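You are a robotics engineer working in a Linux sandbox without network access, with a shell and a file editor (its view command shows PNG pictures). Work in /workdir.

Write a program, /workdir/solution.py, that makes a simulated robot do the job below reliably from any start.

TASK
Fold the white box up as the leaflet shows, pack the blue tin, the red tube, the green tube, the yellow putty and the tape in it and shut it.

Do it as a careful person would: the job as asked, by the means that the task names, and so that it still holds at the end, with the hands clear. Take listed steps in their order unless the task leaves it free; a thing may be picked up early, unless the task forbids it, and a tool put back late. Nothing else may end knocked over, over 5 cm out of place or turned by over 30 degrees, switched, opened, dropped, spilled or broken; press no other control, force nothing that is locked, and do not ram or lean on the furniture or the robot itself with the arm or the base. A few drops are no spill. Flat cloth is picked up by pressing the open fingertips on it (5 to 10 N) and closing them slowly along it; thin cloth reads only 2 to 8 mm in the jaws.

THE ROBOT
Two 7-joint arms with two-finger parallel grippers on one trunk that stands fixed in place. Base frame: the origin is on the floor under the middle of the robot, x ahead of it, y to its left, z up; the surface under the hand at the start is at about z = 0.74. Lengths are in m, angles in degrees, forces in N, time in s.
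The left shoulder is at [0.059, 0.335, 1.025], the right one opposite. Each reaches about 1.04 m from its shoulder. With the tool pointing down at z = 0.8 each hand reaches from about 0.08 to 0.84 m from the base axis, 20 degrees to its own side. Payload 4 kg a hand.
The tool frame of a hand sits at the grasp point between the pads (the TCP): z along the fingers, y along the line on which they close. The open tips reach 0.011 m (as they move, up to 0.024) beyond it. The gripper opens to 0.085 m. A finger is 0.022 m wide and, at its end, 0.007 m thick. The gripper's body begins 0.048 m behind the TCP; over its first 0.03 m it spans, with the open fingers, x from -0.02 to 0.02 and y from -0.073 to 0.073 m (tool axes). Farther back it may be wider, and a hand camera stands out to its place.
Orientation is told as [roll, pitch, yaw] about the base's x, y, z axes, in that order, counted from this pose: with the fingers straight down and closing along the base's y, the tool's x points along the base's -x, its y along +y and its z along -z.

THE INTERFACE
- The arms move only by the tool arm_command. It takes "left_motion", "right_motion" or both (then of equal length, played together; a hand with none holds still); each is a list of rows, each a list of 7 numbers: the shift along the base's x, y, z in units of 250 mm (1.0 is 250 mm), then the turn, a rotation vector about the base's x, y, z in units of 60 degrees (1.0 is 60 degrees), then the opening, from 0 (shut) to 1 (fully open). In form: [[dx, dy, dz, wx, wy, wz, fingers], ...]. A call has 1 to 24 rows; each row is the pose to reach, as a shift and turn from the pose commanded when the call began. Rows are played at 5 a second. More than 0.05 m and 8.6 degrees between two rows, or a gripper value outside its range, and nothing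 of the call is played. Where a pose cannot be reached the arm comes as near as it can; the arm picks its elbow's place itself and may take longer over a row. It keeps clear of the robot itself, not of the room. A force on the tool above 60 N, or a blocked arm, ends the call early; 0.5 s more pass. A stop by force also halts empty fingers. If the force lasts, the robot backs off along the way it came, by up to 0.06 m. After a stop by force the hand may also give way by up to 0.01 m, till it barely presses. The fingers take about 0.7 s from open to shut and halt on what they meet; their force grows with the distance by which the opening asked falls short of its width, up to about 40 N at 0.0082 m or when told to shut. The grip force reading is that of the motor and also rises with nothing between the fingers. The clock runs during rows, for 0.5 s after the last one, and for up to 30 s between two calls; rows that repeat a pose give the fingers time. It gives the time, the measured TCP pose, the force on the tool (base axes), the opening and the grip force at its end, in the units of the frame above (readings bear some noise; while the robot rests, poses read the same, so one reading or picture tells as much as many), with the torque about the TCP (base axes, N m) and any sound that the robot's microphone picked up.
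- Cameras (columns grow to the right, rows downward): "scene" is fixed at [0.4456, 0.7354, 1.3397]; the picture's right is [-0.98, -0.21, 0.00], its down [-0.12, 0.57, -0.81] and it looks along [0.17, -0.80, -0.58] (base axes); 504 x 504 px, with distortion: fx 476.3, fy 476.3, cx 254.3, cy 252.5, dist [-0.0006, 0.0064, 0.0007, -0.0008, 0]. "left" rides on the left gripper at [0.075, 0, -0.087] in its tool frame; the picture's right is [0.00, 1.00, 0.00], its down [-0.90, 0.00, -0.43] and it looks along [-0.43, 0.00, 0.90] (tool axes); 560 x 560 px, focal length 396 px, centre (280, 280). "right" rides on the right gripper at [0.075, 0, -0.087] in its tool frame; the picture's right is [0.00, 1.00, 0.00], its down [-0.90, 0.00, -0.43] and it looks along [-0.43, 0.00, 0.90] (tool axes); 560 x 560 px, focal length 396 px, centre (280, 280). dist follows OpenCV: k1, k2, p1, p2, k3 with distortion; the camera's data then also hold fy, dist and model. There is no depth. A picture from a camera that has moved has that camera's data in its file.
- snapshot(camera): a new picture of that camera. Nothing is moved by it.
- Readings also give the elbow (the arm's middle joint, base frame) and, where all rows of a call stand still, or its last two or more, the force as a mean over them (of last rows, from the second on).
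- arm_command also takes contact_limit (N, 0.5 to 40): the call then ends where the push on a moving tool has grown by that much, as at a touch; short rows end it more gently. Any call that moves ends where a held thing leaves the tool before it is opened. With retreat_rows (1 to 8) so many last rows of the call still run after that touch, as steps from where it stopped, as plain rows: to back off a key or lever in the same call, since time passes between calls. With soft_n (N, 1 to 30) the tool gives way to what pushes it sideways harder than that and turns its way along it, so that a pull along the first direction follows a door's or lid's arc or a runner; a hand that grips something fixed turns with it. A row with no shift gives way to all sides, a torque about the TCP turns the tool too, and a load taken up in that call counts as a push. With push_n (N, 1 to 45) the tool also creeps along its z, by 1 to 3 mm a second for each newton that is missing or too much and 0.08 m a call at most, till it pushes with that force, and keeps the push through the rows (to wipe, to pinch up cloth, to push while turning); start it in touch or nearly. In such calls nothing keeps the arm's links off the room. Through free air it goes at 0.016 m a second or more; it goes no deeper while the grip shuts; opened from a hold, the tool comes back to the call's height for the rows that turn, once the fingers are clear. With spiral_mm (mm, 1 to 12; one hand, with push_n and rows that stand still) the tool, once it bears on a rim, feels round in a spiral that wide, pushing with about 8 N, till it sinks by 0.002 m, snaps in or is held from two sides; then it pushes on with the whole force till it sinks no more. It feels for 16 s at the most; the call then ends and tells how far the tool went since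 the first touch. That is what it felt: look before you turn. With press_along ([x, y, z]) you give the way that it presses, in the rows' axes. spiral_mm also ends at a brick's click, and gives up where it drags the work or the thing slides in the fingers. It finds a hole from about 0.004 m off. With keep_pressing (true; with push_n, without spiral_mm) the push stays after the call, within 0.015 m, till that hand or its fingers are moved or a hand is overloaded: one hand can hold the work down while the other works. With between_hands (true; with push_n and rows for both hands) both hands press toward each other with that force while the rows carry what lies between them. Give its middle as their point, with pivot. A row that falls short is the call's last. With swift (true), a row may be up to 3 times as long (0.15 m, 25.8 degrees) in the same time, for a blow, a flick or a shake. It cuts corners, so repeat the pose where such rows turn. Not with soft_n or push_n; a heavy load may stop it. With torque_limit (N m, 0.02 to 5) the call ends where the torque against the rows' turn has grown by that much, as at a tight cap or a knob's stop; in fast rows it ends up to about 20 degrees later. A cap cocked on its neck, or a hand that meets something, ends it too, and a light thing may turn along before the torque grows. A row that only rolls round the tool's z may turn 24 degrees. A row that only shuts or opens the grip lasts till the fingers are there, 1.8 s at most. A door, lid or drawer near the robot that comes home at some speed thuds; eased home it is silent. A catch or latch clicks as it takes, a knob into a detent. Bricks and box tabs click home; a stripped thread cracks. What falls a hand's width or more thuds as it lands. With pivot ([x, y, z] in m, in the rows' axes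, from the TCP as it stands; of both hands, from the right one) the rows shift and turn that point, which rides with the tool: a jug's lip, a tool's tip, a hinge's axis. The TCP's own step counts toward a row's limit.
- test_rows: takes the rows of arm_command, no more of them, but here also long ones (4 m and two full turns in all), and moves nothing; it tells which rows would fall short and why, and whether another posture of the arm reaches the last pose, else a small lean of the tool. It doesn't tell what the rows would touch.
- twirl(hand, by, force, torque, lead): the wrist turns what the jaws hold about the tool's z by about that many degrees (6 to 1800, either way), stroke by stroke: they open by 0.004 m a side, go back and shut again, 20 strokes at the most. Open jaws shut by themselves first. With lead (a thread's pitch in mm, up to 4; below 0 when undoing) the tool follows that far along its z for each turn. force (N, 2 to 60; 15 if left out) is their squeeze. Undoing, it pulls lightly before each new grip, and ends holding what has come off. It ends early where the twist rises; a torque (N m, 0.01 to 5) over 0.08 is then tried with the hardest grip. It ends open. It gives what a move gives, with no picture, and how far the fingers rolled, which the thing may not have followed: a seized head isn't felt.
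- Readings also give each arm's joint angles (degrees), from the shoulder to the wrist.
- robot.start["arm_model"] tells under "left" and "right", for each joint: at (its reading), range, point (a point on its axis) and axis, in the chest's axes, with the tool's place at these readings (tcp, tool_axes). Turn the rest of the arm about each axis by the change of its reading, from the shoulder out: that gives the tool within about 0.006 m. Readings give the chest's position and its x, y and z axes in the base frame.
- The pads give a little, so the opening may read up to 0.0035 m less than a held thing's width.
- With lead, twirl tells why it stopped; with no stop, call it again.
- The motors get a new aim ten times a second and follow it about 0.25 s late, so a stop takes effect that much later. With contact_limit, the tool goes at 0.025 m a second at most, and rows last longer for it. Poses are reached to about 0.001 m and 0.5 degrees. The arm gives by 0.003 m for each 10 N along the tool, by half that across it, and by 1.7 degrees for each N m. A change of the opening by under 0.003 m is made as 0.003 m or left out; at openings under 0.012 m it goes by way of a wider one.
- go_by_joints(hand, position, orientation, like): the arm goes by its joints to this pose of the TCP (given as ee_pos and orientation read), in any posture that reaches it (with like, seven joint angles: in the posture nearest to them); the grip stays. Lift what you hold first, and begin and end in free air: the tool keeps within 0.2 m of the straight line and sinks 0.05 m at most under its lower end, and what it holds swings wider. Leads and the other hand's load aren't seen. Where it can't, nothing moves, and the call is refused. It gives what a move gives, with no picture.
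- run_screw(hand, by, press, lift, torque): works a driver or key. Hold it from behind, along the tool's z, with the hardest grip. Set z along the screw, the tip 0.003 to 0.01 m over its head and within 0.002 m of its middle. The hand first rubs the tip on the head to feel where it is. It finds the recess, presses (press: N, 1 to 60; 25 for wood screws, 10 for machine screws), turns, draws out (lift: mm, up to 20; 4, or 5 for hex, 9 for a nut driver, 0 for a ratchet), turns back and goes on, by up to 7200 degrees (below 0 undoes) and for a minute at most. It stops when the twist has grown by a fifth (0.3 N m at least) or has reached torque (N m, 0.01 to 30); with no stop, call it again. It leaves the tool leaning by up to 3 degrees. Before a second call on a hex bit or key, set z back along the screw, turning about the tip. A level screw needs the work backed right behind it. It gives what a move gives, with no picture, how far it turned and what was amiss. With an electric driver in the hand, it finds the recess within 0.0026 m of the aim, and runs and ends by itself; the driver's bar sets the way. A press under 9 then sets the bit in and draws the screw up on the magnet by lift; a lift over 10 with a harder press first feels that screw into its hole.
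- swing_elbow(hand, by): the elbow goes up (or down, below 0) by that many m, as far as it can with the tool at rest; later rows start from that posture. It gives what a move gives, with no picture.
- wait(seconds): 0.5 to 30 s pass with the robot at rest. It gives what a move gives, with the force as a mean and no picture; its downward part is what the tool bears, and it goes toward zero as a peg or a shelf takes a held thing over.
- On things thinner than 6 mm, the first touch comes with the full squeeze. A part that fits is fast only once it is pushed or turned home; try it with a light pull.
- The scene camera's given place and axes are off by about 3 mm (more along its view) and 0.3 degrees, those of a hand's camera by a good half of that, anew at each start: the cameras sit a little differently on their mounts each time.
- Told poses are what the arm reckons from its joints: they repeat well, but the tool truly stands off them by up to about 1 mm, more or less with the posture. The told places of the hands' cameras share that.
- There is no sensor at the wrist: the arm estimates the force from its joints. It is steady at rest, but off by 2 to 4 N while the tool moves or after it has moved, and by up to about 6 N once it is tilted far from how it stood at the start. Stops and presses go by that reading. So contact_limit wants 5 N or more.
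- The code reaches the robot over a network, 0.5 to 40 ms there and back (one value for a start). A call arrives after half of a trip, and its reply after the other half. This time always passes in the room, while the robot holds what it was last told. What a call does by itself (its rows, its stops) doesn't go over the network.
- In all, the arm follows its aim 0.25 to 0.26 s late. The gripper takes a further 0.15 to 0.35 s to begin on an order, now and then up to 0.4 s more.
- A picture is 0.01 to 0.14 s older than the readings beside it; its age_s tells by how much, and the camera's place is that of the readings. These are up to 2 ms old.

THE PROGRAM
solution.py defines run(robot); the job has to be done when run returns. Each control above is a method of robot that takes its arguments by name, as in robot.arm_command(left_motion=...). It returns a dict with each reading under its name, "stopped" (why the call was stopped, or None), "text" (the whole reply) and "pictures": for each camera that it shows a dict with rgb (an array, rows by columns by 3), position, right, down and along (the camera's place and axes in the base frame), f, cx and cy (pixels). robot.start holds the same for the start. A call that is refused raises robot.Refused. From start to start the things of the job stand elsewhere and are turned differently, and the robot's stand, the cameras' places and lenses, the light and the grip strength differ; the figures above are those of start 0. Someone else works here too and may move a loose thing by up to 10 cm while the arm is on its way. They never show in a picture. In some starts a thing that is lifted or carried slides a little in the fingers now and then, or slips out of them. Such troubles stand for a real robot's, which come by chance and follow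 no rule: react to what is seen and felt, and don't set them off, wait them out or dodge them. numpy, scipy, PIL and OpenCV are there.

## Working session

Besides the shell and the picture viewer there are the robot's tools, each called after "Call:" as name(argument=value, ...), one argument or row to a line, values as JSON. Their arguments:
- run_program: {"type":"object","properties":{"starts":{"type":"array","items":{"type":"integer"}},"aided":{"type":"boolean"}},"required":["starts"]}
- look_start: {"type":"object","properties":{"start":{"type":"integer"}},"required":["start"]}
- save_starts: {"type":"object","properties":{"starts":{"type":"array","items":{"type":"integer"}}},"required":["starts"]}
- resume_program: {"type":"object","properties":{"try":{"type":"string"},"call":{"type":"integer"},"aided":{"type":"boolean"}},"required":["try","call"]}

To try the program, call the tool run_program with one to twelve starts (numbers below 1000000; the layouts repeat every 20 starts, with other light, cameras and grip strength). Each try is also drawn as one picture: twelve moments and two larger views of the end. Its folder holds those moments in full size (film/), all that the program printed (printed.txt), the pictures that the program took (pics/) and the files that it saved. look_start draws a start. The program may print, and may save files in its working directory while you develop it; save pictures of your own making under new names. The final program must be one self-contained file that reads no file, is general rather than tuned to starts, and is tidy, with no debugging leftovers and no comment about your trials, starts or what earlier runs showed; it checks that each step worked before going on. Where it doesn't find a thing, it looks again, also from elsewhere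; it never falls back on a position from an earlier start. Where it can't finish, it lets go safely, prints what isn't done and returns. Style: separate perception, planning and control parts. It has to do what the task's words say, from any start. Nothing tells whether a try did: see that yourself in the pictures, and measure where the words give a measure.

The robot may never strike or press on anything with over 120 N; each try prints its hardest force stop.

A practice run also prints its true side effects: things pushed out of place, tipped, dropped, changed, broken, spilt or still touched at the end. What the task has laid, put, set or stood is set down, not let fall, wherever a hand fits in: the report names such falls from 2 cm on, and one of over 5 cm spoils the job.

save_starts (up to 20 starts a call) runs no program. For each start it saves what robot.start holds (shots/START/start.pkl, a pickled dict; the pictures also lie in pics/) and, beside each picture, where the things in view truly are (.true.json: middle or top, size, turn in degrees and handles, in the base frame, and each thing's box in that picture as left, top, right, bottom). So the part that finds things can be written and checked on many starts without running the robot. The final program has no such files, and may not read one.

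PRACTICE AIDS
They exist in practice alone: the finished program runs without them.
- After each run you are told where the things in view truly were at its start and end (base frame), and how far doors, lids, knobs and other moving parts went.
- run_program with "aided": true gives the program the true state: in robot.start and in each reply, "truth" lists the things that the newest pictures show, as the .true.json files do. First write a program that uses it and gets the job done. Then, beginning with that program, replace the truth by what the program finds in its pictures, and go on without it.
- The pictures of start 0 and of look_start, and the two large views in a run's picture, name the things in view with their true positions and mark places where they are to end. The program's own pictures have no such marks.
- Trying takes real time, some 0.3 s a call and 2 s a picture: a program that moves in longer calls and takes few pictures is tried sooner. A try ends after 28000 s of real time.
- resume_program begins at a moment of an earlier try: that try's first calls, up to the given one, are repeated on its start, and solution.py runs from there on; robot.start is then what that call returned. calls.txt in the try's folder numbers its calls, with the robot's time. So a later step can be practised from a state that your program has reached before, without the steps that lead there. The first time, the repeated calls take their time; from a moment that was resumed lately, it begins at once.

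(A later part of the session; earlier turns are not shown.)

Call:
run_program(
  starts=[161,163,164,165,167,168,170,172,173,176,178,179],
  aided=true,
)

```text
start 161: the program ran to its end; ended at 2573 s after 1501 calls; force stops 0; side effects: blue tin was let fall 5 cm into its place; tape was let fall 3 cm into its place; picture: runs/062_start161/film.png
truly, at the start (base frame, m): white box middle [0.513, 0.052, 0.741], turned -168.0 degrees; blue tin middle [0.683, 0.328, 0.749], turned 40.0 degrees; white box inside top [0.513, 0.05, 0.742], turned -168.0 degrees; red tube middle [0.547, 0.371, 0.748], turned -36.0 degrees; green tube middle [0.505, -0.272, 0.748], turned -3.0 degrees; yellow putty middle [0.683, -0.308, 0.748], turned 63.0 degrees; tape middle [0.753, -0.145, 0.749], turned 70.0 degrees; white box inner wall middle [0.481, 0.202, 0.741], turned to -0.0 degrees (shut 90.0, open 0.0); white box wall top middle [0.487, 0.176, 0.741], turned to -0.0 degrees (shut 90.0, open 0.0); white box front wall middle [0.492, 0.15, 0.741], turned to -0.0 degrees (shut 90.0, open 0.0); white box right lid wing middle [0.46, -0.162, 0.741], turned to 0.0 degrees (shut 90.0, open 0.0); white box lid middle [0.553, -0.14, 0.741], turned to 0.0 degrees (shut 90.0, open 0.0); white box left front ear middle [0.595, 0.173, 0.741], turned to -0.0 degrees (shut 90.0, open 0.0); white box lid flap middle [0.572, -0.229, 0.741], turned to 0.0 degrees (shut 90.0, open 0.0); white box right front ear middle [0.389, 0.13, 0.741], turned to -0.0 degrees (shut 90.0, open 0.0); white box back wall middle [0.533, -0.046, 0.741], turned to -0.0 degrees (shut 90.0, open 0.0)
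truly, at the end (base frame, m): white box middle [0.452, 0.081, 0.741], turned -180.0 degrees; blue tin middle [0.434, 0.117, 0.751], turned 1.0 degrees; white box inside top [0.452, 0.079, 0.742], turned -180.0 degrees; red tube middle [0.431, 0.064, 0.75], turned -1.0 degrees; green tube middle [0.43, 0.026, 0.75], turned 2.0 degrees; yellow putty middle [0.505, 0.108, 0.758], turned 2.0 degrees; tape middle [0.518, 0.064, 0.764], turned -91.0 degrees; white box wall top middle [0.451, 0.154, 0.79], turned to 85.8 degrees (shut 90.0, open 0.0); white box left lid wing middle [0.531, -0.116, 0.769], turned to 86.6 degrees (shut 90.0, open 0.0); white box lid flap middle [0.453, -0.196, 0.772], turned to 54.8 degrees (shut 90.0, open 0.0); white box inner wall middle [0.451, 0.151, 0.766], turned to 93.3 degrees (shut 90.0, open 0.0); white box right side middle [0.37, 0.08, 0.766], turned to 89.0 degrees (shut 90.0, open 0.0); white box right back ear middle [0.397, 0.008, 0.766], turned to 89.8 degrees (shut 90.0, open 0.0); white box left side middle [0.533, 0.081, 0.766], turned to 90.0 degrees (shut 90.0, open 0.0); white box front wall middle [0.451, 0.157, 0.766], turned to 89.4 degrees (shut 90.0, open 0.0); white box left back ear middle [0.507, 0.008, 0.765], turned to 89.5 degrees (shut 90.0, open 0.0)
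truly, parts that move: white box inner wall turns from 90 (shut) to 0 (open) degrees: -0 at the start, -0 to 124.1 on the way, 93.3 at the end; white box wall top turns from 90 (shut) to 0 (open) degrees: -0 at the start, -3.1 to 89.4 on the way, 85.8 at the end; white box front wall turns from 90 (shut) to 0 (open) degrees: -0 at the start, -1.8 to 91 on the way, 89.4 at the end; white box right lid wing turns from 90 (shut) to 0 (open) degrees: 0 at the start, 0 to 149.8 on the way, 89.5 at the end; white box lid turns from 90 (shut) to 0 (open) degrees: 0 at the start, -1.1 to 2.7 on the way, -1 at the end; white box left front ear turns from 90 (shut) to 0 (open) degrees: -0 at the start, -19.2 to 140.4 on the way, 89.6 at the end; white box lid flap turns from 90 (shut) to 0 (open) degrees: 0 at the start, 0 to 109.1 on the way, 54.8 at the end; white box right front ear turns from 90 (shut) to 0 (open) degrees: -0 at the start, -14 to 144.4 on the way, 89.6 at the end

start 163: the program ran to its end; ended at 2524 s after 1501 calls; force stops 0; side effects: tape was let fall 4 cm into its place; picture: runs/062_start163/film.png
truly, at the start (base frame, m): white box middle [0.568, -0.062, 0.741], turned -171.0 degrees; blue tin middle [0.694, 0.313, 0.749], turned 65.0 degrees; white box inside top [0.568, -0.064, 0.742], turned -171.0 degrees; red tube middle [0.543, 0.261, 0.748], turned 30.0 degrees; green tube middle [0.522, -0.398, 0.748], turned 6.0 degrees; yellow putty middle [0.756, -0.193, 0.748], turned 161.0 degrees; tape middle [0.736, -0.429, 0.749], turned -87.0 degrees; white box inner wall middle [0.544, 0.09, 0.741], turned to -0.0 degrees (shut 90.0, open 0.0); white box wall top middle [0.548, 0.063, 0.741], turned to -0.0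 degrees (shut 90.0, open 0.0); white box front wall middle [0.552, 0.036, 0.741], turned to -0.0 degrees (shut 90.0, open 0.0); white box right lid wing middle [0.505, -0.274, 0.741], turned to 0.0 degrees (shut 90.0, open 0.0); white box lid flap middle [0.614, -0.345, 0.741], turned to 0.0 degrees (shut 90.0, open 0.0); white box right front ear middle [0.448, 0.021, 0.741], turned to -0.0 degrees (shut 90.0, open 0.0); white box lid middle [0.6, -0.255, 0.741], turned to 0.0 degrees (shut 90.0, open 0.0); white box left front ear middle [0.656, 0.055, 0.741], turned to -0.0 degrees (shut 90.0, open 0.0); easel upright middle [0.577, -0.515, 0.748], turned -90.0 degrees
truly, at the end (base frame, m): white box middle [0.518, 0.085, 0.741], turned 178.0 degrees; blue tin middle [0.503, 0.123, 0.751], turned -1.0 degrees; white box inside top [0.518, 0.084, 0.742], turned 178.0 degrees; red tube middle [0.498, 0.07, 0.75], turned -3.0 degrees; green tube middle [0.517, 0.039, 0.75], turned -6.0 degrees; yellow putty middle [0.57, 0.056, 0.757], turned 170.0 degrees; tape middle [0.611, 0.095, 0.761], turned 90.0 degrees; white box left side middle [0.6, 0.083, 0.766], turned to 89.0 degrees (shut 90.0, open 0.0); white box wall top middle [0.52, 0.158, 0.79], turned to 86.6 degrees (shut 90.0, open 0.0); white box left back ear middle [0.571, 0.008, 0.766], turned to 84.1 degrees (shut 90.0, open 0.0); easel upright middle [0.577, -0.515, 0.748], turned -90.0 degrees; white box inner wall middle [0.52, 0.155, 0.766], turned to 92.5 degrees (shut 90.0, open 0.0); white box front wall middle [0.52, 0.161, 0.766], turned to 89.4 degrees (shut 90.0, open 0.0); easel upright middle [0.577, -0.567, 0.748], turned -90.0 degrees; white box left lid wing middle [0.592, -0.089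, 0.819], turned to 85.7 degrees (shut 90.0, open 0.0); white box back wall middle [0.516, -0.011, 0.754], turned to 30.9 degrees (shut 90.0, open 0.0)
truly, parts that move: white box inner wall turns from 90 (shut) to 0 (open) degrees: -0 at the start, -0 to 123.9 on the way, 92.5 at the end; white box wall top turns from 90 (shut) to 0 (open) degrees: -0 at the start, -3.2 to 90.3 on the way, 86.6 at the end; white box front wall turns from 90 (shut) to 0 (open) degrees: -0 at the start, -1.8 to 90.8 on the way, 89.4 at the end; white box right lid wing turns from 90 (shut) to 0 (open) degrees: 0 at the start, 0 to 149.3 on the way, 89.1 at the end; white box lid flap turns from 90 (shut) to 0 (open) degrees: 0 at the start, 0 to 106.4 on the way, 53.3 at the end; white box right front ear turns from 90 (shut) to 0 (open) degrees: -0 at the start, -14.6 to 141.6 on the way, 89.6 at the end; white box lid turns from 90 (shut) to 0 (open) degrees: 0 at the start, -1.1 to 2.9 on the way, -0.9 at the end; white box left front ear turns from 90 (shut) to 0 (open) degrees: -0 at the start, -14.4 to 139.7 on the way, 89.6 at the end

start 164: the program ran to its end; ended at 2544 s after 1501 calls; force stops 0; side effects: yellow putty was let fall 3 cm into its place; picture: runs/062_start164/film.png
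truly, at the start (base frame, m): white box middle [0.531, 0.071, 0.741], turned 169.0 degrees; blue tin middle [0.753, 0.139, 0.749], turned -157.0 degrees; white box inside top [0.531, 0.07, 0.742], turned 169.0 degrees; red tube middle [0.448, 0.313, 0.748], turned 5.0 degrees; green tube middle [0.562, -0.258, 0.748], turned -32.0 degrees; yellow putty middle [0.765, 0.004, 0.748], turned -6.0 degrees; tape middle [0.662, -0.24, 0.749], turned -50.0 degrees; white box wall top middle [0.556, 0.196, 0.741], turned to -0.0 degrees (shut 90.0, open 0.0); white box front wall middle [0.551, 0.169, 0.741], turned to -0.0 degrees (shut 90.0, open 0.0); white box right front ear middle [0.448, 0.192, 0.741], turned to -0.0 degrees (shut 90.0, open 0.0); white box inner wall middle [0.561, 0.222, 0.741], turned to -0.0 degrees (shut 90.0, open 0.0); white box right side middle [0.428, 0.092, 0.741], turned to -0.0 degrees (shut 90.0, open 0.0); white box left front ear middle [0.655, 0.15, 0.741], turned to -0.0 degrees (shut 90.0, open 0.0); white box right lid wing middle [0.398, -0.105, 0.741], turned to 0.0 degrees (shut 90.0, open 0.0); white box lid middle [0.493, -0.121, 0.741], turned to -0.0 degrees (shut 90.0, open 0.0); white box lid flap middle [0.475, -0.21, 0.741], turned to -0.0 degrees (shut 90.0, open 0.0)
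truly, at the end (base frame, m): white box middle [0.456, 0.082, 0.741], turned -180.0 degrees; blue tin middle [0.438, 0.121, 0.751], turned -179.0 degrees; white box inside top [0.456, 0.08, 0.742], turned -180.0 degrees; red tube middle [0.436, 0.067, 0.75], turned 0.0 degrees; green tube middle [0.435, 0.027, 0.75], turned 0.0 degrees; yellow putty middle [0.525, 0.049, 0.764], turned -90.0 degrees; tape middle [0.662, -0.24, 0.749], turned -50.0 degrees; white box left side middle [0.537, 0.082, 0.766], turned to 91.1 degrees (shut 90.0, open 0.0); white box left back ear middle [0.51, 0.009, 0.765], turned to 90.0 degrees (shut 90.0, open 0.0); white box wall top middle [0.456, 0.155, 0.79], turned to 87.0 degrees (shut 90.0, open 0.0); white box left lid wing middle [0.535, -0.096, 0.812], turned to 86.9 degrees (shut 90.0, open 0.0); easel upright middle [0.527, -0.467, 0.748], turned -90.0 degrees; easel upright middle [0.527, -0.415, 0.748], turned -90.0 degrees; white box back wall middle [0.456, -0.016, 0.751], turned to 24.6 degrees (shut 90.0, open 0.0); white box inner wall middle [0.456, 0.152, 0.766], turned to 92.2 degrees (shut 90.0, open 0.0); white box right back ear middle [0.401, 0.01, 0.766], turned to 91.1 degrees (shut 90.0, open 0.0)
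truly, parts that move: white box wall top turns from 90 (shut) to 0 (open) degrees: -0 at the start, -3.5 to 90.5 on the way, 87 at the end; white box front wall turns from 90 (shut) to 0 (open) degrees: -0 at the start, -2.1 to 90.7 on the way, 89.4 at the end; white box right front ear turns from 90 (shut) to 0 (open) degrees: -0 at the start, -13.6 to 142 on the way, 89.6 at the end; white box inner wall turns from 90 (shut) to 0 (open) degrees: -0 at the start, -0 to 122.6 on the way, 92.2 at the end; white box right side turns from 90 (shut) to 0 (open) degrees: -0 at the start, -0 to 142.3 on the way, 89.1 at the end; white box left front ear turns from 90 (shut) to 0 (open) degrees: -0 at the start, -14.2 to 140 on the way, 89.6 at the end; white box right lid wing turns from 90 (shut) to 0 (open) degrees: 0 at the start, 0 to 148.8 on the way, 88.8 at the end; white box lid turns from 90 (shut) to 0 (open) degrees: -0 at the start, -0.9 to 3.4 on the way, 2.1 at the end

start 165: the program ran to its end; ended at 2274 s after 1319 calls; force stops 0; side effects: kit green was dropped, not set down; red tube was let fall 5 cm into its place; green tube was let fall 5 cm into its place; picture: runs/062_start165/film.png
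truly, at the start (base frame, m): white box middle [0.448, 0.22, 0.741], turned 152.0 degrees; blue tin middle [0.51, 0.501, 0.749], turned -8.0 degrees; white box inside top [0.448, 0.219, 0.742], turned 152.0 degrees; red tube middle [0.368, 0.442, 0.748], turned -17.0 degrees; green tube middle [0.475, -0.214, 0.748], turned 30.0 degrees; yellow putty middle [0.458, -0.099, 0.748], turned -54.0 degrees; tape middle [0.71, -0.189, 0.749], turned 7.0 degrees; white box inner wall middle [0.52, 0.356, 0.741], turned to -0.0 degrees (shut 90.0, open 0.0); white box right front ear middle [0.403, 0.36, 0.741], turned to -0.0 degrees (shut 90.0, open 0.0); white box lid flap middle [0.314, -0.033, 0.741], turned to 0.0 degrees (shut 90.0, open 0.0); white box wall top middle [0.508, 0.332, 0.741], turned to -0.0 degrees (shut 90.0, open 0.0); white box left lid wing middle [0.44, 0.0, 0.741], turned to 0.0 degrees (shut 90.0, open 0.0); white box lid middle [0.357, 0.047, 0.741], turned to -0.0 degrees (shut 90.0, open 0.0); frame thumb nut middle [0.498, 0.58, 0.746], turned -90.0 degrees; white box front wall middle [0.495, 0.308, 0.741], turned to -0.0 degrees (shut 90.0, open 0.0); frame thumb nut middle [0.552, 0.58, 0.746], turned -90.0 degrees
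truly, at the end (base frame, m): white box middle [0.409, 0.085, 0.741], turned -178.0 degrees; white box inside top [0.409, 0.084, 0.742], turned -178.0 degrees; white box wall top middle [0.406, 0.158, 0.79], turned to 86.8 degrees (shut 90.0, open 0.0); white box lid middle [0.409, 0.079, 0.79], turned to 92.1 degrees (shut 90.0, open 0.0); white box lid flap middle [0.407, 0.151, 0.771], turned to 87.5 degrees (shut 90.0, open 0.0); white box inner wall middle [0.406, 0.155, 0.766], turned to 92.4 degrees (shut 90.0, open 0.0); white box front wall middle [0.406, 0.161, 0.766], turned to 89.4 degrees (shut 90.0, open 0.0); white box back wall middle [0.412, 0.008, 0.766], turned to 87.4 degrees (shut 90.0, open 0.0); white box left back ear middle [0.467, 0.014, 0.766], turned to 89.4 degrees (shut 90.0, open 0.0); white box left front ear middle [0.459, 0.16, 0.766], turned to 89.6 degrees (shut 90.0, open 0.0); white box right back ear middle [0.357, 0.01, 0.766], turned to 89.4 degrees (shut 90.0, open 0.0); white box left lid wing middle [0.487, 0.085, 0.772], turned to 87.7 degrees (shut 90.0, open 0.0); white box right lid wing middle [0.332, 0.079, 0.772], turned to 88.8 degrees (shut 90.0, open 0.0); white box left side middle [0.491, 0.088, 0.766], turned to 89.1 degrees (shut 90.0, open 0.0); white box right side middle [0.327, 0.082, 0.766], turned to 89.1 degrees (shut 90.0, open 0.0); box leaflet middle [0.752, 0.209, 0.873], turned -98.0 degrees
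truly, parts that move: white box inner wall turns from 90 (shut) to 0 (open) degrees: -0 at the start, -0 to 123.1 on the way, 92.4 at the end; white box right front ear turns from 90 (shut) to 0 (open) degrees: -0 at the start, -17.8 to 143.1 on the way, 89.6 at the end; white box lid flap turns from 90 (shut) to 0 (open) degrees: 0 at the start, 0 to 112.2 on the way, 87.5 at the end; white box wall top turns from 90 (shut) to 0 (open) degrees: -0 at the start, -3.5 to 90.5 on the way, 86.8 at the end; white box left lid wing turns from 90 (shut) to 0 (open) degrees: 0 at the start, 0 to 144.8 on the way, 87.7 at the end; white box lid turns from 90 (shut) to 0 (open) degrees: -0 at the start, -0.7 to 92.1 on the way, 92.1 at the end; white box front wall turns from 90 (shut) to 0 (open) degrees: -0 at the start, -2 to 90.7 on the way, 89.4 at the end; white box right side turns from 90 (shut) to 0 (open) degrees: -0 at the start, -0 to 143.6 on the way, 89.1 at the end

start 167: the program ran to its end; ended at 2278 s after 1344 calls; force stops 3, the hardest at 65 N; side effects: kit tin was dropped, not set down; blue tin was let fall 5 cm into its place; tape was let fall 4 cm into its place; picture: runs/062_start167/film.png
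truly, at the start (base frame, m): white box middle [0.566, 0.066, 0.741], turned 174.0 degrees; blue tin middle [0.626, 0.359, 0.749], turned -180.0 degrees; white box inside top [0.566, 0.065, 0.742], turned 174.0 degrees; red tube middle [0.496, 0.27, 0.748], turned 5.0 degrees; green tube middle [0.512, -0.267, 0.748], turned -4.0 degrees; yellow putty middle [0.511, -0.348, 0.748], turned 46.0 degrees; tape middle [0.772, -0.142, 0.749], turned 73.0 degrees; white box lid middle [0.544, -0.128, 0.741], turned to 0.0 degrees (shut 90.0, open 0.0); white box lid flap middle [0.533, -0.219, 0.741], turned to 0.0 degrees (shut 90.0, open 0.0); white box right front ear middle [0.473, 0.179, 0.741], turned to -0.0 degrees (shut 90.0, open 0.0); white box right lid wing middle [0.448, -0.12, 0.741], turned to 0.0 degrees (shut 90.0, open 0.0); white box inner wall middle [0.583, 0.219, 0.741], turned to -0.0 degrees (shut 90.0, open 0.0); white box wall top middle [0.58, 0.192, 0.741], turned to -0.0 degrees (shut 90.0, open 0.0); white box left lid wing middle [0.639, -0.142, 0.741], turned to 0.0 degrees (shut 90.0, open 0.0); white box front wall middle [0.577, 0.166, 0.741], turned to -0.0 degrees (shut 90.0, open 0.0); white box back wall middle [0.554, -0.033, 0.741], turned to -0.0 degrees (shut 90.0, open 0.0)
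truly, at the end (base frame, m): white box middle [0.526, 0.134, 0.741], turned -176.0 degrees; blue tin middle [0.505, 0.174, 0.751], turned -176.0 degrees; white box inside top [0.526, 0.133, 0.742], turned -176.0 degrees; red tube middle [0.507, 0.115, 0.75], turned 0.0 degrees; green tube middle [0.511, 0.086, 0.75], turned -7.0 degrees; yellow putty middle [0.579, 0.098, 0.751], turned 4.0 degrees; tape middle [0.562, 0.162, 0.761], turned -169.0 degrees; white box lid flap middle [0.543, -0.079, 0.874], turned to 61.5 degrees (shut 90.0, open 0.0); white box left lid wing middle [0.617, -0.02, 0.818], turned to 84.4 degrees (shut 90.0, open 0.0); white box lid middle [0.539, -0.037, 0.803], turned to 35.5 degrees (shut 90.0, open 0.0); white box right lid wing middle [0.461, -0.032, 0.818], turned to 87.9 degrees (shut 90.0, open 0.0); white box wall top middle [0.521, 0.207, 0.79], turned to 79.5 degrees (shut 90.0, open 0.0); white box inner wall middle [0.521, 0.204, 0.767], turned to 99.5 degrees (shut 90.0, open 0.0); white box front wall middle [0.521, 0.21, 0.766], turned to 89.5 degrees (shut 90.0, open 0.0); white box left back ear middle [0.587, 0.065, 0.766], turned to 88.7 degrees (shut 90.0, open 0.0); white box left front ear middle [0.573, 0.211, 0.766], turned to 89.7 degrees (shut 90.0, open 0.0)
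truly, parts that move: white box lid turns from 90 (shut) to 0 (open) degrees: 0 at the start, -0.9 to 72 on the way, 35.5 at the end; white box lid flap turns from 90 (shut) to 0 (open) degrees: 0 at the start, 0 to 111.9 on the way, 61.5 at the end; white box right front ear turns from 90 (shut) to 0 (open) degrees: -0 at the start, -13.2 to 143.7 on the way, 89.7 at the end; white box right lid wing turns from 90 (shut) to 0 (open) degrees: 0 at the start, 0 to 147.2 on the way, 87.9 at the end; white box inner wall turns from 90 (shut) to 0 (open) degrees: -0 at the start, -0 to 123.2 on the way, 99.5 at the end; white box wall top turns from 90 (shut) to 0 (open) degrees: -0 at the start, -3.1 to 85.8 on the way, 79.5 at the end; white box left lid wing turns from 90 (shut) to 0 (open) degrees: 0 at the start, 0 to 143.8 on the way, 84.4 at the end; white box front wall turns from 90 (shut) to 0 (open) degrees: -0 at the start, -1.7 to 90.9 on the way, 89.5 at the end

start 168: the program ran to its end; ended at 2549 s after 1501 calls; force stops 0; side effects: kit green was dropped, not set down; blue tin was let fall 5 cm into its place; green tube was let fall 5 cm into its place; tape was let fall 4 cm into its place; picture: runs/062_start168/film.png
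truly, at the start (base frame, m): white box middle [0.557, 0.173, 0.741], turned 159.0 degrees; blue tin middle [0.632, 0.479, 0.749], turned -177.0 degrees; white box inside top [0.557, 0.171, 0.742], turned 159.0 degrees; red tube middle [0.482, 0.393, 0.748], turned -7.0 degrees; green tube middle [0.486, -0.141, 0.748], turned -12.0 degrees; yellow putty middle [0.675, -0.058, 0.748], turned -104.0 degrees; tape middle [0.606, -0.209, 0.749], turned -114.0 degrees; white box left lid wing middle [0.575, -0.047, 0.741], turned to 0.0 degrees (shut 90.0, open 0.0); white box lid flap middle [0.454, -0.095, 0.741], turned to 0.0 degrees (shut 90.0, open 0.0); white box lid middle [0.487, -0.01, 0.741], turned to -0.0 degrees (shut 90.0, open 0.0); white box right front ear middle [0.495, 0.306, 0.741], turned to -0.0 degrees (shut 90.0, open 0.0); white box inner wall middle [0.612, 0.316, 0.741], turned to -0.0 degrees (shut 90.0, open 0.0); white box wall top middle [0.603, 0.291, 0.741], turned to -0.0 degrees (shut 90.0, open 0.0); white box left back ear middle [0.62, 0.042, 0.741], turned to 0.0 degrees (shut 90.0, open 0.0); white box front wall middle [0.593, 0.266, 0.741], turned to -0.0 degrees (shut 90.0, open 0.0); white box back wall middle [0.521, 0.079, 0.741], turned to -0.0 degrees (shut 90.0, open 0.0)
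truly, at the end (base frame, m): white box middle [0.513, 0.079, 0.741], turned -180.0 degrees; blue tin middle [0.495, 0.116, 0.751], turned -180.0 degrees; white box inside top [0.513, 0.078, 0.742], turned -180.0 degrees; red tube middle [0.491, 0.064, 0.75], turned 7.0 degrees; green tube middle [0.496, 0.036, 0.75], turned 25.0 degrees; yellow putty middle [0.564, 0.04, 0.751], turned 0.0 degrees; tape middle [0.613, 0.052, 0.761], turned -90.0 degrees; white box left side middle [0.595, 0.08, 0.766], turned to 88.9 degrees (shut 90.0, open 0.0); white box left back ear middle [0.568, 0.004, 0.766], turned to 83.4 degrees (shut 90.0, open 0.0); white box left front ear middle [0.565, 0.152, 0.766], turned to 89.6 degrees (shut 90.0, open 0.0); white box back wall middle [0.513, -0.017, 0.753], turned to 29.2 degrees (shut 90.0, open 0.0); white box left lid wing middle [0.591, -0.095, 0.817], turned to 87.4 degrees (shut 90.0, open 0.0); white box wall top middle [0.513, 0.152, 0.79], turned to 84.3 degrees (shut 90.0, open 0.0); white box inner wall middle [0.513, 0.149, 0.766], turned to 94.8 degrees (shut 90.0, open 0.0); white box front wall middle [0.513, 0.155, 0.766], turned to 89.4 degrees (shut 90.0, open 0.0); white box right back ear middle [0.458, 0.004, 0.766], turned to 83.4 degrees (shut 90.0, open 0.0)
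truly, parts that move: white box left lid wing turns from 90 (shut) to 0 (open) degrees: 0 at the start, 0 to 146.5 on the way, 87.4 at the end; white box lid flap turns from 90 (shut) to 0 (open) degrees: 0 at the start, 0 to 106.6 on the way, 53.7 at the end; white box lid turns from 90 (shut) to 0 (open) degrees: -0 at the start, -0.9 to 2.7 on the way, -0.9 at the end; white box right front ear turns from 90 (shut) to 0 (open) degrees: -0 at the start, -14.3 to 144 on the way, 89.6 at the end; white box inner wall turns from 90 (shut) to 0 (open) degrees: -0 at the start, -0 to 124.9 on the way, 94.8 at the end; white box wall top turns from 90 (shut) to 0 (open) degrees: -0 at the start, -3 to 86.8 on the way, 84.3 at the end; white box left back ear turns from 90 (shut) to 0 (open) degrees: 0 at the start, -14.5 to 148.6 on the way, 83.4 at the end; white box front wall turns from 90 (shut) to 0 (open) degrees: -0 at the start, -1.8 to 91 on the way, 89.4 at the end

start 170: the program ran to its end; ended at 2236 s after 1281 calls; force stops 0; side effects: tape was let fall 5 cm into its place; picture: runs/062_start170/film.png
truly, at the start (base frame, m): white box middle [0.415, 0.078, 0.741], turned 145.0 degrees; blue tin middle [0.456, 0.401, 0.749], turned -78.0 degrees; white box inside top [0.414, 0.077, 0.742], turned 145.0 degrees; red tube middle [0.348, 0.34, 0.748], turned -34.0 degrees; green tube middle [0.409, -0.334, 0.748], turned 5.0 degrees; yellow putty middle [0.593, -0.204, 0.748], turned 117.0 degrees; tape middle [0.616, -0.332, 0.749], turned 129.0 degrees; white box inner wall middle [0.505, 0.204, 0.741], turned to -0.0 degrees (shut 90.0, open 0.0); white box wall top middle [0.489, 0.182, 0.741], turned to -0.0 degrees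 (shut 90.0, open 0.0); white box front wall middle [0.473, 0.16, 0.741], turned to -0.0 degrees (shut 90.0, open 0.0); white box right front ear middle [0.389, 0.222, 0.741], turned to -0.0 degrees (shut 90.0, open 0.0); white box left front ear middle [0.56, 0.1, 0.741], turned to -0.0 degrees (shut 90.0, open 0.0); box leaflet middle [0.711, 0.08, 0.873], turned -101.0 degrees; white box right side middle [0.329, 0.14, 0.741], turned to 0.0 degrees (shut 90.0, open 0.0); white box left side middle [0.501, 0.017, 0.741], turned to -0.0 degrees (shut 90.0, open 0.0); white box left lid wing middle [0.378, -0.139, 0.741], turned to 0.0 degrees (shut 90.0, open 0.0)
truly, at the end (base frame, m): white box middle [0.378, 0.085, 0.741], turned 179.0 degrees; white box wall top middle [0.379, 0.158, 0.79], turned to 86.4 degrees (shut 90.0, open 0.0); white box lid flap middle [0.379, 0.15, 0.781], turned to 90.3 degrees (shut 90.0, open 0.0); white box lid middle [0.378, 0.078, 0.796], turned to 88.2 degrees (shut 90.0, open 0.0); white box inner wall middle [0.379, 0.154, 0.766], turned to 92.7 degrees (shut 90.0, open 0.0); white box front wall middle [0.379, 0.16, 0.766], turned to 89.4 degrees (shut 90.0, open 0.0); white box back wall middle [0.376, 0.008, 0.766], turned to 87.1 degrees (shut 90.0, open 0.0); white box left back ear middle [0.431, 0.011, 0.766], turned to 89.4 degrees (shut 90.0, open 0.0); white box left front ear middle [0.432, 0.157, 0.766], turned to 89.6 degrees (shut 90.0, open 0.0); white box left lid wing middle [0.456, 0.081, 0.777], turned to 87.6 degrees (shut 90.0, open 0.0); white box right lid wing middle [0.3, 0.084, 0.777], turned to 89.0 degrees (shut 90.0, open 0.0); white box left side middle [0.459, 0.083, 0.766], turned to 89.0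 degrees (shut 90.0, open 0.0); white box right side middle [0.296, 0.086, 0.766], turned to 89.0 degrees (shut 90.0, open 0.0); box leaflet middle [0.711, 0.08, 0.873], turned -101.0 degrees; frame thumb nut middle [0.448, 0.48, 0.746], turned -90.0 degrees; frame thumb nut middle [0.502, 0.48, 0.746], turned -90.0 degrees
truly, parts that move: white box inner wall turns from 90 (shut) to 0 (open) degrees: -0 at the start, -0 to 123.1 on the way, 92.7 at the end; white box wall top turns from 90 (shut) to 0 (open) degrees: -0 at the start, -3.6 to 90.2 on the way, 86.4 at the end; white box front wall turns from 90 (shut) to 0 (open) degrees: -0 at the start, -2.1 to 90.7 on the way, 89.4 at the end; white box right front ear turns from 90 (shut) to 0 (open) degrees: -0 at the start, -17.2 to 140.5 on the way, 89.6 at the end; white box left front ear turns from 90 (shut) to 0 (open) degrees: -0 at the start, -14.2 to 141.6 on the way, 89.6 at the end; white box right side turns from 90 (shut) to 0 (open) degrees: 0 at the start, 0 to 143.4 on the way, 89 at the end; white box left side turns from 90 (shut) to 0 (open) degrees: -0 at the start, -0 to 142.7 on the way, 89 at the end; white box left lid wing turns from 90 (shut) to 0 (open) degrees: 0 at the start, 0 to 143.2 on the way, 87.6 at the end

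start 172: the program ran to its end; ended at 1867 s after 1065 calls; force stops 0; side effects: none; picture: runs/062_start172/film.png
truly, at the start (base frame, m): white box middle [0.611, -0.002, 0.741], turned 150.0 degrees; blue tin middle [0.67, 0.273, 0.749], turned -171.0 degrees; white box inside top [0.61, -0.003, 0.742], turned 150.0 degrees; red tube middle [0.517, 0.154, 0.748], turned 13.0 degrees; green tube middle [0.567, -0.352, 0.748], turned 19.0 degrees; yellow putty middle [0.67, -0.228, 0.748], turned 57.0 degrees; tape middle [0.77, -0.19, 0.749], turned -126.0 degrees; white box lid flap middle [0.468, -0.25, 0.741], turned to 0.0 degrees (shut 90.0, open 0.0); white box left lid wing middle [0.595, -0.222, 0.741], turned to 0.0 degrees (shut 90.0, open 0.0); white box lid middle [0.513, -0.171, 0.741], turned to 0.0 degrees (shut 90.0, open 0.0); white box right front ear middle [0.571, 0.139, 0.741], turned to -0.0 degrees (shut 90.0, open 0.0); white box right side middle [0.52, 0.051, 0.741], turned to -0.0 degrees (shut 90.0, open 0.0); white box right lid wing middle [0.429, -0.126, 0.741], turned to 0.0 degrees (shut 90.0, open 0.0); white box left back ear middle [0.653, -0.14, 0.741], turned to 0.0 degrees (shut 90.0, open 0.0); white box back wall middle [0.561, -0.088, 0.741], turned to -0.0 degrees (shut 90.0, open 0.0); white box front wall middle [0.661, 0.085, 0.741], turned to -0.0 degrees (shut 90.0, open 0.0)
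truly, at the end (base frame, m): white box middle [0.507, 0.089, 0.741], turned -179.0 degrees; white box inside top [0.507, 0.088, 0.742], turned -179.0 degrees; white box wall top middle [0.506, 0.162, 0.79], turned to 84.4 degrees (shut 90.0, open 0.0); white box lid middle [0.507, 0.083, 0.791], turned to 91.6 degrees (shut 90.0, open 0.0); white box lid flap middle [0.506, 0.155, 0.772], turned to 88.0 degrees (shut 90.0, open 0.0); white box inner wall middle [0.506, 0.159, 0.766], turned to 94.7 degrees (shut 90.0, open 0.0); white box front wall middle [0.506, 0.165, 0.766], turned to 89.4 degrees (shut 90.0, open 0.0); white box back wall middle [0.508, 0.013, 0.766], turned to 87.5 degrees (shut 90.0, open 0.0); white box left back ear middle [0.563, 0.017, 0.766], turned to 89.6 degrees (shut 90.0, open 0.0); white box left front ear middle [0.558, 0.163, 0.766], turned to 89.6 degrees (shut 90.0, open 0.0); white box left lid wing middle [0.585, 0.087, 0.772], turned to 87.7 degrees (shut 90.0, open 0.0); white box right lid wing middle [0.429, 0.085, 0.772], turned to 88.5 degrees (shut 90.0, open 0.0); white box left side middle [0.588, 0.09, 0.766], turned to 89.1 degrees (shut 90.0, open 0.0); white box right side middle [0.425, 0.088, 0.766], turned to 89.1 degrees (shut 90.0, open 0.0); cream window mount middle [0.503, 0.493, 0.755], turned -90.0 degrees
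truly, parts that move: white box lid flap turns from 90 (shut) to 0 (open) degrees: 0 at the start, 0 to 107 on the way, 88 at the end; white box left lid wing turns from 90 (shut) to 0 (open) degrees: 0 at the start, 0 to 144.1 on the way, 87.7 at the end; white box lid turns from 90 (shut) to 0 (open) degrees: 0 at the start, -1.7 to 91.6 on the way, 91.6 at the end; white box right front ear turns from 90 (shut) to 0 (open) degrees: -0 at the start, -14.7 to 142.7 on the way, 89.6 at the end; white box right side turns from 90 (shut) to 0 (open) degrees: -0 at the start, -0 to 142.9 on the way, 89.1 at the end; white box right lid wing turns from 90 (shut) to 0 (open) degrees: 0 at the start, 0 to 148.6 on the way, 88.5 at the end; white box left back ear turns from 90 (shut) to 0 (open) degrees: 0 at the start, -17 to 152.4 on the way, 89.6 at the end; white box back wall turns from 90 (shut) to 0 (open) degrees: -0 at the start, -1.8 to 90.5 on the way, 87.5 at the end

start 173: the program ran to its end; ended at 1944 s after 1103 calls; force stops 0; side effects: green tube was let fall 4 cm into its place; yellow putty was let fall 5 cm into its place; picture: runs/062_start173/film.png
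truly, at the start (base frame, m): white box middle [0.551, 0.04, 0.741], turned -177.0 degrees; blue tin middle [0.665, 0.322, 0.749], turned -44.0 degrees; white box inside top [0.551, 0.039, 0.742], turned -177.0 degrees; red tube middle [0.529, 0.265, 0.748], turned -1.0 degrees; green tube middle [0.476, -0.318, 0.748], turned -4.0 degrees; yellow putty middle [0.703, -0.338, 0.748], turned -33.0 degrees; tape middle [0.599, -0.453, 0.749], turned 1.0 degrees; white box front wall middle [0.546, 0.14, 0.741], turned to -0.0 degrees (shut 90.0, open 0.0); white box wall top middle [0.544, 0.167, 0.741], turned to -0.0 degrees (shut 90.0, open 0.0); white box inner wall middle [0.543, 0.194, 0.741], turned to -0.0 degrees (shut 90.0, open 0.0); white box right front ear middle [0.44, 0.136, 0.741], turned to -0.0 degrees (shut 90.0, open 0.0); white box right side middle [0.446, 0.035, 0.741], turned to -0.0 degrees (shut 90.0, open 0.0); white box left front ear middle [0.651, 0.148, 0.741], turned to -0.0 degrees (shut 90.0, open 0.0); white box left side middle [0.657, 0.046, 0.741], turned to -0.0 degrees (shut 90.0, open 0.0); white box back wall middle [0.557, -0.06, 0.741], turned to -0.0 degrees (shut 90.0, open 0.0); white box right back ear middle [0.451, -0.065, 0.741], turned to 0.0 degrees (shut 90.0, open 0.0)
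truly, at the end (base frame, m): white box middle [0.506, 0.084, 0.741], turned -180.0 degrees; blue tin middle [0.488, 0.123, 0.751], turned 2.0 degrees; white box inside top [0.506, 0.083, 0.742], turned -180.0 degrees; red tube middle [0.487, 0.069, 0.75], turned 2.0 degrees; green tube middle [0.526, 0.018, 0.75], turned 2.0 degrees; yellow putty middle [0.559, 0.049, 0.751], turned 1.0 degrees; tape middle [0.554, 0.107, 0.751], turned -40.0 degrees; white box lid flap middle [0.508, -0.169, 0.84], turned to 54.3 degrees (shut 90.0, open 0.0); white box left lid wing middle [0.586, -0.095, 0.81], turned to 85.3 degrees (shut 90.0, open 0.0); white box lid middle [0.507, -0.1, 0.791], turned to -1.2 degrees (shut 90.0, open 0.0); white box right lid wing middle [0.429, -0.096, 0.81], turned to 88.5 degrees (shut 90.0, open 0.0); white box wall top middle [0.505, 0.157, 0.79], turned to 79.9 degrees (shut 90.0, open 0.0); white box inner wall middle [0.505, 0.154, 0.767], turned to 99.1 degrees (shut 90.0, open 0.0); white box front wall middle [0.505, 0.16, 0.766], turned to 89.5 degrees (shut 90.0, open 0.0); white box left front ear middle [0.558, 0.158, 0.766], turned to 89.6 degrees (shut 90.0, open 0.0); white box right side middle [0.424, 0.084, 0.766], turned to 89.0 degrees (shut 90.0, open 0.0)
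truly, parts that move: white box front wall turns from 90 (shut) to 0 (open) degrees: -0 at the start, -1.8 to 90.9 on the way, 89.5 at the end; white box wall top turns from 90 (shut) to 0 (open) degrees: -0 at the start, -3.2 to 90.1 on the way, 79.9 at the end; white box inner wall turns from 90 (shut) to 0 (open) degrees: -0 at the start, -0 to 123.5 on the way, 99.1 at the end; white box right front ear turns from 90 (shut) to 0 (open) degrees: -0 at the start, -13.8 to 143.8 on the way, 89.6 at the end; white box right side turns from 90 (shut) to 0 (open) degrees: -0 at the start, -0 to 142.5 on the way, 89 at the end; white box left front ear turns from 90 (shut) to 0 (open) degrees: -0 at the start, -14.1 to 140 on the way, 89.6 at the end; white box left side turns from 90 (shut) to 0 (open) degrees: -0 at the start, -0 to 142.6 on the way, 88.8 at the end; white box back wall turns from 90 (shut) to 0 (open) degrees: -0 at the start, -2.7 to 90.5 on the way, 25.4 at the end

start 176: the program ran to its end; ended at 2497 s after 1501 calls; force stops 0; side effects: green tube was let fall 5 cm into its place; yellow putty was let fall 3 cm into its place; tape was let fall 4 cm into its place; picture: runs/062_start176/film.png
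truly, at the start (base frame, m): white box middle [0.551, 0.129, 0.741], turned -18.0 degrees; blue tin middle [0.36, 0.273, 0.749], turned 99.0 degrees; white box inside top [0.552, 0.13, 0.742], turned -18.0 degrees; red tube middle [0.546, 0.428, 0.748], turned 2.0 degrees; green tube middle [0.458, -0.073, 0.748], turned 34.0 degrees; yellow putty middle [0.667, -0.252, 0.748], turned 38.0 degrees; tape middle [0.42, -0.267, 0.749], turned 46.0 degrees; white box back wall middle [0.583, 0.224, 0.741], turned to -0.0 degrees (shut 90.0, open 0.0); white box left back ear middle [0.482, 0.256, 0.741], turned to 0.0 degrees (shut 90.0, open 0.0); white box lid middle [0.612, 0.314, 0.741], turned to 0.0 degrees (shut 90.0, open 0.0); white box left lid wing middle [0.522, 0.347, 0.741], turned to 0.0 degrees (shut 90.0, open 0.0); easel upright middle [0.477, -0.365, 0.748], turned -90.0 degrees; white box left side middle [0.451, 0.162, 0.741], turned to -0.0 degrees (shut 90.0, open 0.0); white box right back ear middle [0.682, 0.19, 0.741], turned to 0.0 degrees (shut 90.0, open 0.0); white box right lid wing middle [0.705, 0.287, 0.741], turned to 0.0 degrees (shut 90.0, open 0.0); white box lid flap middle [0.641, 0.401, 0.741], turned to 0.0 degrees (shut 90.0, open 0.0)
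truly, at the end (base frame, m): white box middle [0.399, -0.08, 0.741], turned -4.0 degrees; blue tin middle [0.534, -0.064, 0.749], turned 178.0 degrees; white box inside top [0.399, -0.079, 0.742], turned -4.0 degrees; red tube middle [0.38, -0.065, 0.75], turned -1.0 degrees; green tube middle [0.409, -0.028, 0.75], turned -6.0 degrees; yellow putty middle [0.442, -0.09, 0.758], turned -13.0 degrees; tape middle [0.424, -0.121, 0.764], turned 9.0 degrees; white box lid flap middle [0.415, 0.161, 0.86], turned to 54.3 degrees (shut 90.0, open 0.0); white box right lid wing middle [0.488, 0.086, 0.821], turned to 86.2 degrees (shut 90.0, open 0.0); white box lid middle [0.411, 0.098, 0.803], turned to -0.8 degrees (shut 90.0, open 0.0); white box left lid wing middle [0.332, 0.096, 0.821], turned to 88.2 degrees (shut 90.0, open 0.0); white box wall top middle [0.394, -0.153, 0.79], turned to 88.5 degrees (shut 90.0, open 0.0); white box inner wall middle [0.394, -0.15, 0.766], turned to 90.6 degrees (shut 90.0, open 0.0); white box front wall middle [0.394, -0.156, 0.766], turned to 89.4 degrees (shut 90.0, open 0.0); white box right side middle [0.479, -0.085, 0.766], turned to 91.3 degrees (shut 90.0, open 0.0); white box left side middle [0.317, -0.075, 0.766], turned to 89.1 degrees (shut 90.0, open 0.0)
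truly, parts that move: white box back wall turns from 90 (shut) to 0 (open) degrees: -0 at the start, -1.6 to 90.5 on the way, 31.6 at the end; white box left back ear turns from 90 (shut) to 0 (open) degrees: 0 at the start, -13.9 to 149.5 on the way, 88.5 at the end; white box lid turns from 90 (shut) to 0 (open) degrees: 0 at the start, -0.8 to 2.6 on the way, -0.8 at the end; white box left lid wing turns from 90 (shut) to 0 (open) degrees: 0 at the start, 0 to 148.3 on the way, 88.2 at the end; white box left side turns from 90 (shut) to 0 (open) degrees: -0 at the start, -0 to 142.6 on the way, 89.1 at the end; white box right back ear turns from 90 (shut) to 0 (open) degrees: 0 at the start, -18.3 to 150.9 on the way, 87.8 at the end; white box right lid wing turns from 90 (shut) to 0 (open) degrees: 0 at the start, 0 to 144.6 on the way, 86.2 at the end; white box lid flap turns from 90 (shut) to 0 (open) degrees: 0 at the start, 0 to 108 on the way, 54.3 at the end

start 178: the program ran to its end; ended at 1685 s after 954 calls; force stops 3, the hardest at 63 N; side effects: none; picture: runs/062_start178/film.png
truly, at the start (base frame, m): white box middle [0.58, 0.115, 0.741], turned 166.0 degrees; blue tin middle [0.678, 0.314, 0.749], turned 13.0 degrees; white box inside top [0.579, 0.113, 0.742], turned 166.0 degrees; red tube middle [0.561, 0.33, 0.748], turned -36.0 degrees; green tube middle [0.515, -0.257, 0.748], turned 25.0 degrees; yellow putty middle [0.643, -0.217, 0.748], turned -23.0 degrees; tape middle [0.742, -0.082, 0.749], turned -68.0 degrees; white box right front ear middle [0.502, 0.239, 0.741], turned to -0.0 degrees (shut 90.0, open 0.0); white box lid flap middle [0.511, -0.164, 0.741], turned to 0.0 degrees (shut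 90.0, open 0.0); white box right lid wing middle [0.439, -0.055, 0.741], turned to 0.0 degrees (shut 90.0, open 0.0); white box lid middle [0.533, -0.075, 0.741], turned to 0.0 degrees (shut 90.0, open 0.0); white box right side middle [0.477, 0.14, 0.741], turned to -0.0 degrees (shut 90.0, open 0.0); white box wall top middle [0.61, 0.238, 0.741], turned to -0.0 degrees (shut 90.0, open 0.0); white box inner wall middle [0.616, 0.264, 0.741], turned to -0.0 degrees (shut 90.0, open 0.0); white box front wall middle [0.604, 0.212, 0.741], turned to -0.0 degrees (shut 90.0, open 0.0); white box right back ear middle [0.454, 0.043, 0.741], turned to 0.0 degrees (shut 90.0, open 0.0)
truly, at the end (base frame, m): white box middle [0.527, 0.134, 0.741], turned -179.0 degrees; blue tin middle [0.509, 0.17, 0.751], turned 1.0 degrees; white box inside top [0.527, 0.132, 0.742], turned -179.0 degrees; red tube middle [0.505, 0.116, 0.75], turned 3.0 degrees; green tube middle [0.51, 0.08, 0.75], turned -5.0 degrees; yellow putty middle [0.58, 0.095, 0.751], turned -2.0 degrees; tape middle [0.577, 0.156, 0.751], turned -157.0 degrees; white box lid flap middle [0.533, -0.097, 0.859], turned to 63.5 degrees (shut 90.0, open 0.0); white box left lid wing middle [0.611, -0.034, 0.811], turned to 84.1 degrees (shut 90.0, open 0.0); white box wall top middle [0.526, 0.207, 0.79], turned to 81.5 degrees (shut 90.0, open 0.0); white box lid middle [0.532, -0.046, 0.795], turned to 27.8 degrees (shut 90.0, open 0.0); white box right lid wing middle [0.454, -0.038, 0.811], turned to 87.5 degrees (shut 90.0, open 0.0); white box inner wall middle [0.526, 0.203, 0.767], turned to 97.6 degrees (shut 90.0, open 0.0); white box front wall middle [0.526, 0.209, 0.766], turned to 89.5 degrees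 (shut 90.0, open 0.0); white box left back ear middle [0.584, 0.063, 0.766], turned to 90.7 degrees (shut 90.0, open 0.0); white box left front ear middle [0.578, 0.208, 0.766], turned to 89.6 degrees (shut 90.0, open 0.0)
truly, parts that move: white box right front ear turns from 90 (shut) to 0 (open) degrees: -0 at the start, -18.4 to 142.6 on the way, 89.6 at the end; white box lid flap turns from 90 (shut) to 0 (open) degrees: 0 at the start, 0 to 112.2 on the way, 63.5 at the end; white box right lid wing turns from 90 (shut) to 0 (open) degrees: 0 at the start, 0 to 147.3 on the way, 87.5 at the end; white box lid turns from 90 (shut) to 0 (open) degrees: 0 at the start, -1.5 to 64.8 on the way, 27.8 at the end; white box right side turns from 90 (shut) to 0 (open) degrees: -0 at the start, -0 to 143.8 on the way, 89.1 at the end; white box wall top turns from 90 (shut) to 0 (open) degrees: -0 at the start, -3.8 to 89.9 on the way, 81.5 at the end; white box inner wall turns from 90 (shut) to 0 (open) degrees: -0 at the start, -0 to 123.6 on the way, 97.6 at the end; white box front wall turns from 90 (shut) to 0 (open) degrees: -0 at the start, -2.3 to 90.8 on the way, 89.5 at the end

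start 179: the program ran to its end; ended at 1952 s after 1109 calls; force stops 0; side effects: none; picture: runs/062_start179/film.png
truly, at the start (base frame, m): white box middle [0.426, -0.009, 0.741], turned -152.0 degrees; blue tin middle [0.615, 0.348, 0.749], turned -59.0 degrees; white box inside top [0.427, -0.01, 0.742], turned -152.0 degrees; red tube middle [0.418, 0.253, 0.748], turned -15.0 degrees; green tube middle [0.417, -0.396, 0.748], turned -28.0 degrees; yellow putty middle [0.607, -0.405, 0.748], turned 179.0 degrees; tape middle [0.67, -0.261, 0.749], turned -63.0 degrees; white box lid flap middle [0.562, -0.261, 0.741], turned to 0.0 degrees (shut 90.0, open 0.0); white box left front ear middle [0.471, 0.131, 0.741], turned to -0.0 degrees (shut 90.0, open 0.0); easel upright middle [0.477, -0.515, 0.748], turned -90.0 degrees; white box wall top middle [0.366, 0.103, 0.741], turned to -0.0 degrees (shut 90.0, open 0.0); white box inner wall middle [0.354, 0.127, 0.741], turned to -0.0 degrees (shut 90.0, open 0.0); white box front wall middle [0.379, 0.079, 0.741], turned to -0.0 degrees (shut 90.0, open 0.0); white box right lid wing middle [0.436, -0.229, 0.741], turned to 0.0 degrees (shut 90.0, open 0.0); white box left side middle [0.519, 0.041, 0.741], turned to -0.0 degrees (shut 90.0, open 0.0); white box lid middle [0.519, -0.181, 0.741], turned to 0.0 degrees (shut 90.0, open 0.0)
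truly, at the end (base frame, m): white box middle [0.408, 0.083, 0.741], turned -179.0 degrees; white box wall top middle [0.407, 0.156, 0.79], turned to 89.3 degrees (shut 90.0, open 0.0); white box lid flap middle [0.407, 0.148, 0.781], turned to 90.3 degrees (shut 90.0, open 0.0); white box lid middle [0.408, 0.076, 0.796], turned to 88.2 degrees (shut 90.0, open 0.0); white box front wall middle [0.407, 0.158, 0.766], turned to 89.4 degrees (shut 90.0, open 0.0); white box back wall middle [0.409, 0.006, 0.766], turned to 87.1 degrees (shut 90.0, open 0.0); white box left back ear middle [0.464, 0.01, 0.766], turned to 89.4 degrees (shut 90.0, open 0.0); white box left front ear middle [0.459, 0.156, 0.766], turned to 89.6 degrees (shut 90.0, open 0.0); white box left lid wing middle [0.486, 0.082, 0.777], turned to 87.7 degrees (shut 90.0, open 0.0); white box right lid wing middle [0.331, 0.079, 0.777], turned to 88.8 degrees (shut 90.0, open 0.0); white box left side middle [0.49, 0.084, 0.766], turned to 89.5 degrees (shut 90.0, open 0.0); white box right side middle [0.327, 0.082, 0.766], turned to 89.5 degrees (shut 90.0, open 0.0); box leaflet middle [0.731, 0.074, 0.873], turned -92.0 degrees; frame thumb nut middle [0.498, 0.43, 0.746], turned -90.0 degrees; frame thumb nut middle [0.552, 0.43, 0.746], turned -90.0 degrees; cream window mount middle [0.403, 0.493, 0.755], turned -90.0 degrees
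truly, parts that move: white box lid flap turns from 90 (shut) to 0 (open) degrees: 0 at the start, 0 to 109.4 on the way, 90.3 at the end; white box left front ear turns from 90 (shut) to 0 (open) degrees: -0 at the start, -13.1 to 140.6 on the way, 89.6 at the end; white box wall top turns from 90 (shut) to 0 (open) degrees: -0 at the start, -3.3 to 95.7 on the way, 89.3 at the end; white box inner wall turns from 90 (shut) to 0 (open) degrees: -0 at the start, -0 to 122.2 on the way, 89.9 at the end; white box front wall turns from 90 (shut) to 0 (open) degrees: -0 at the start, -1.9 to 91 on the way, 89.4 at the end; white box right lid wing turns from 90 (shut) to 0 (open) degrees: 0 at the start, 0 to 148.9 on the way, 88.8 at the end; white box left side turns from 90 (shut) to 0 (open) degrees: -0 at the start, -0 to 142.2 on the way, 89.5 at the end; white box lid turns from 90 (shut) to 0 (open) degrees: 0 at the start, -40.9 to 88.3 on the way, 88.2 at the end
```

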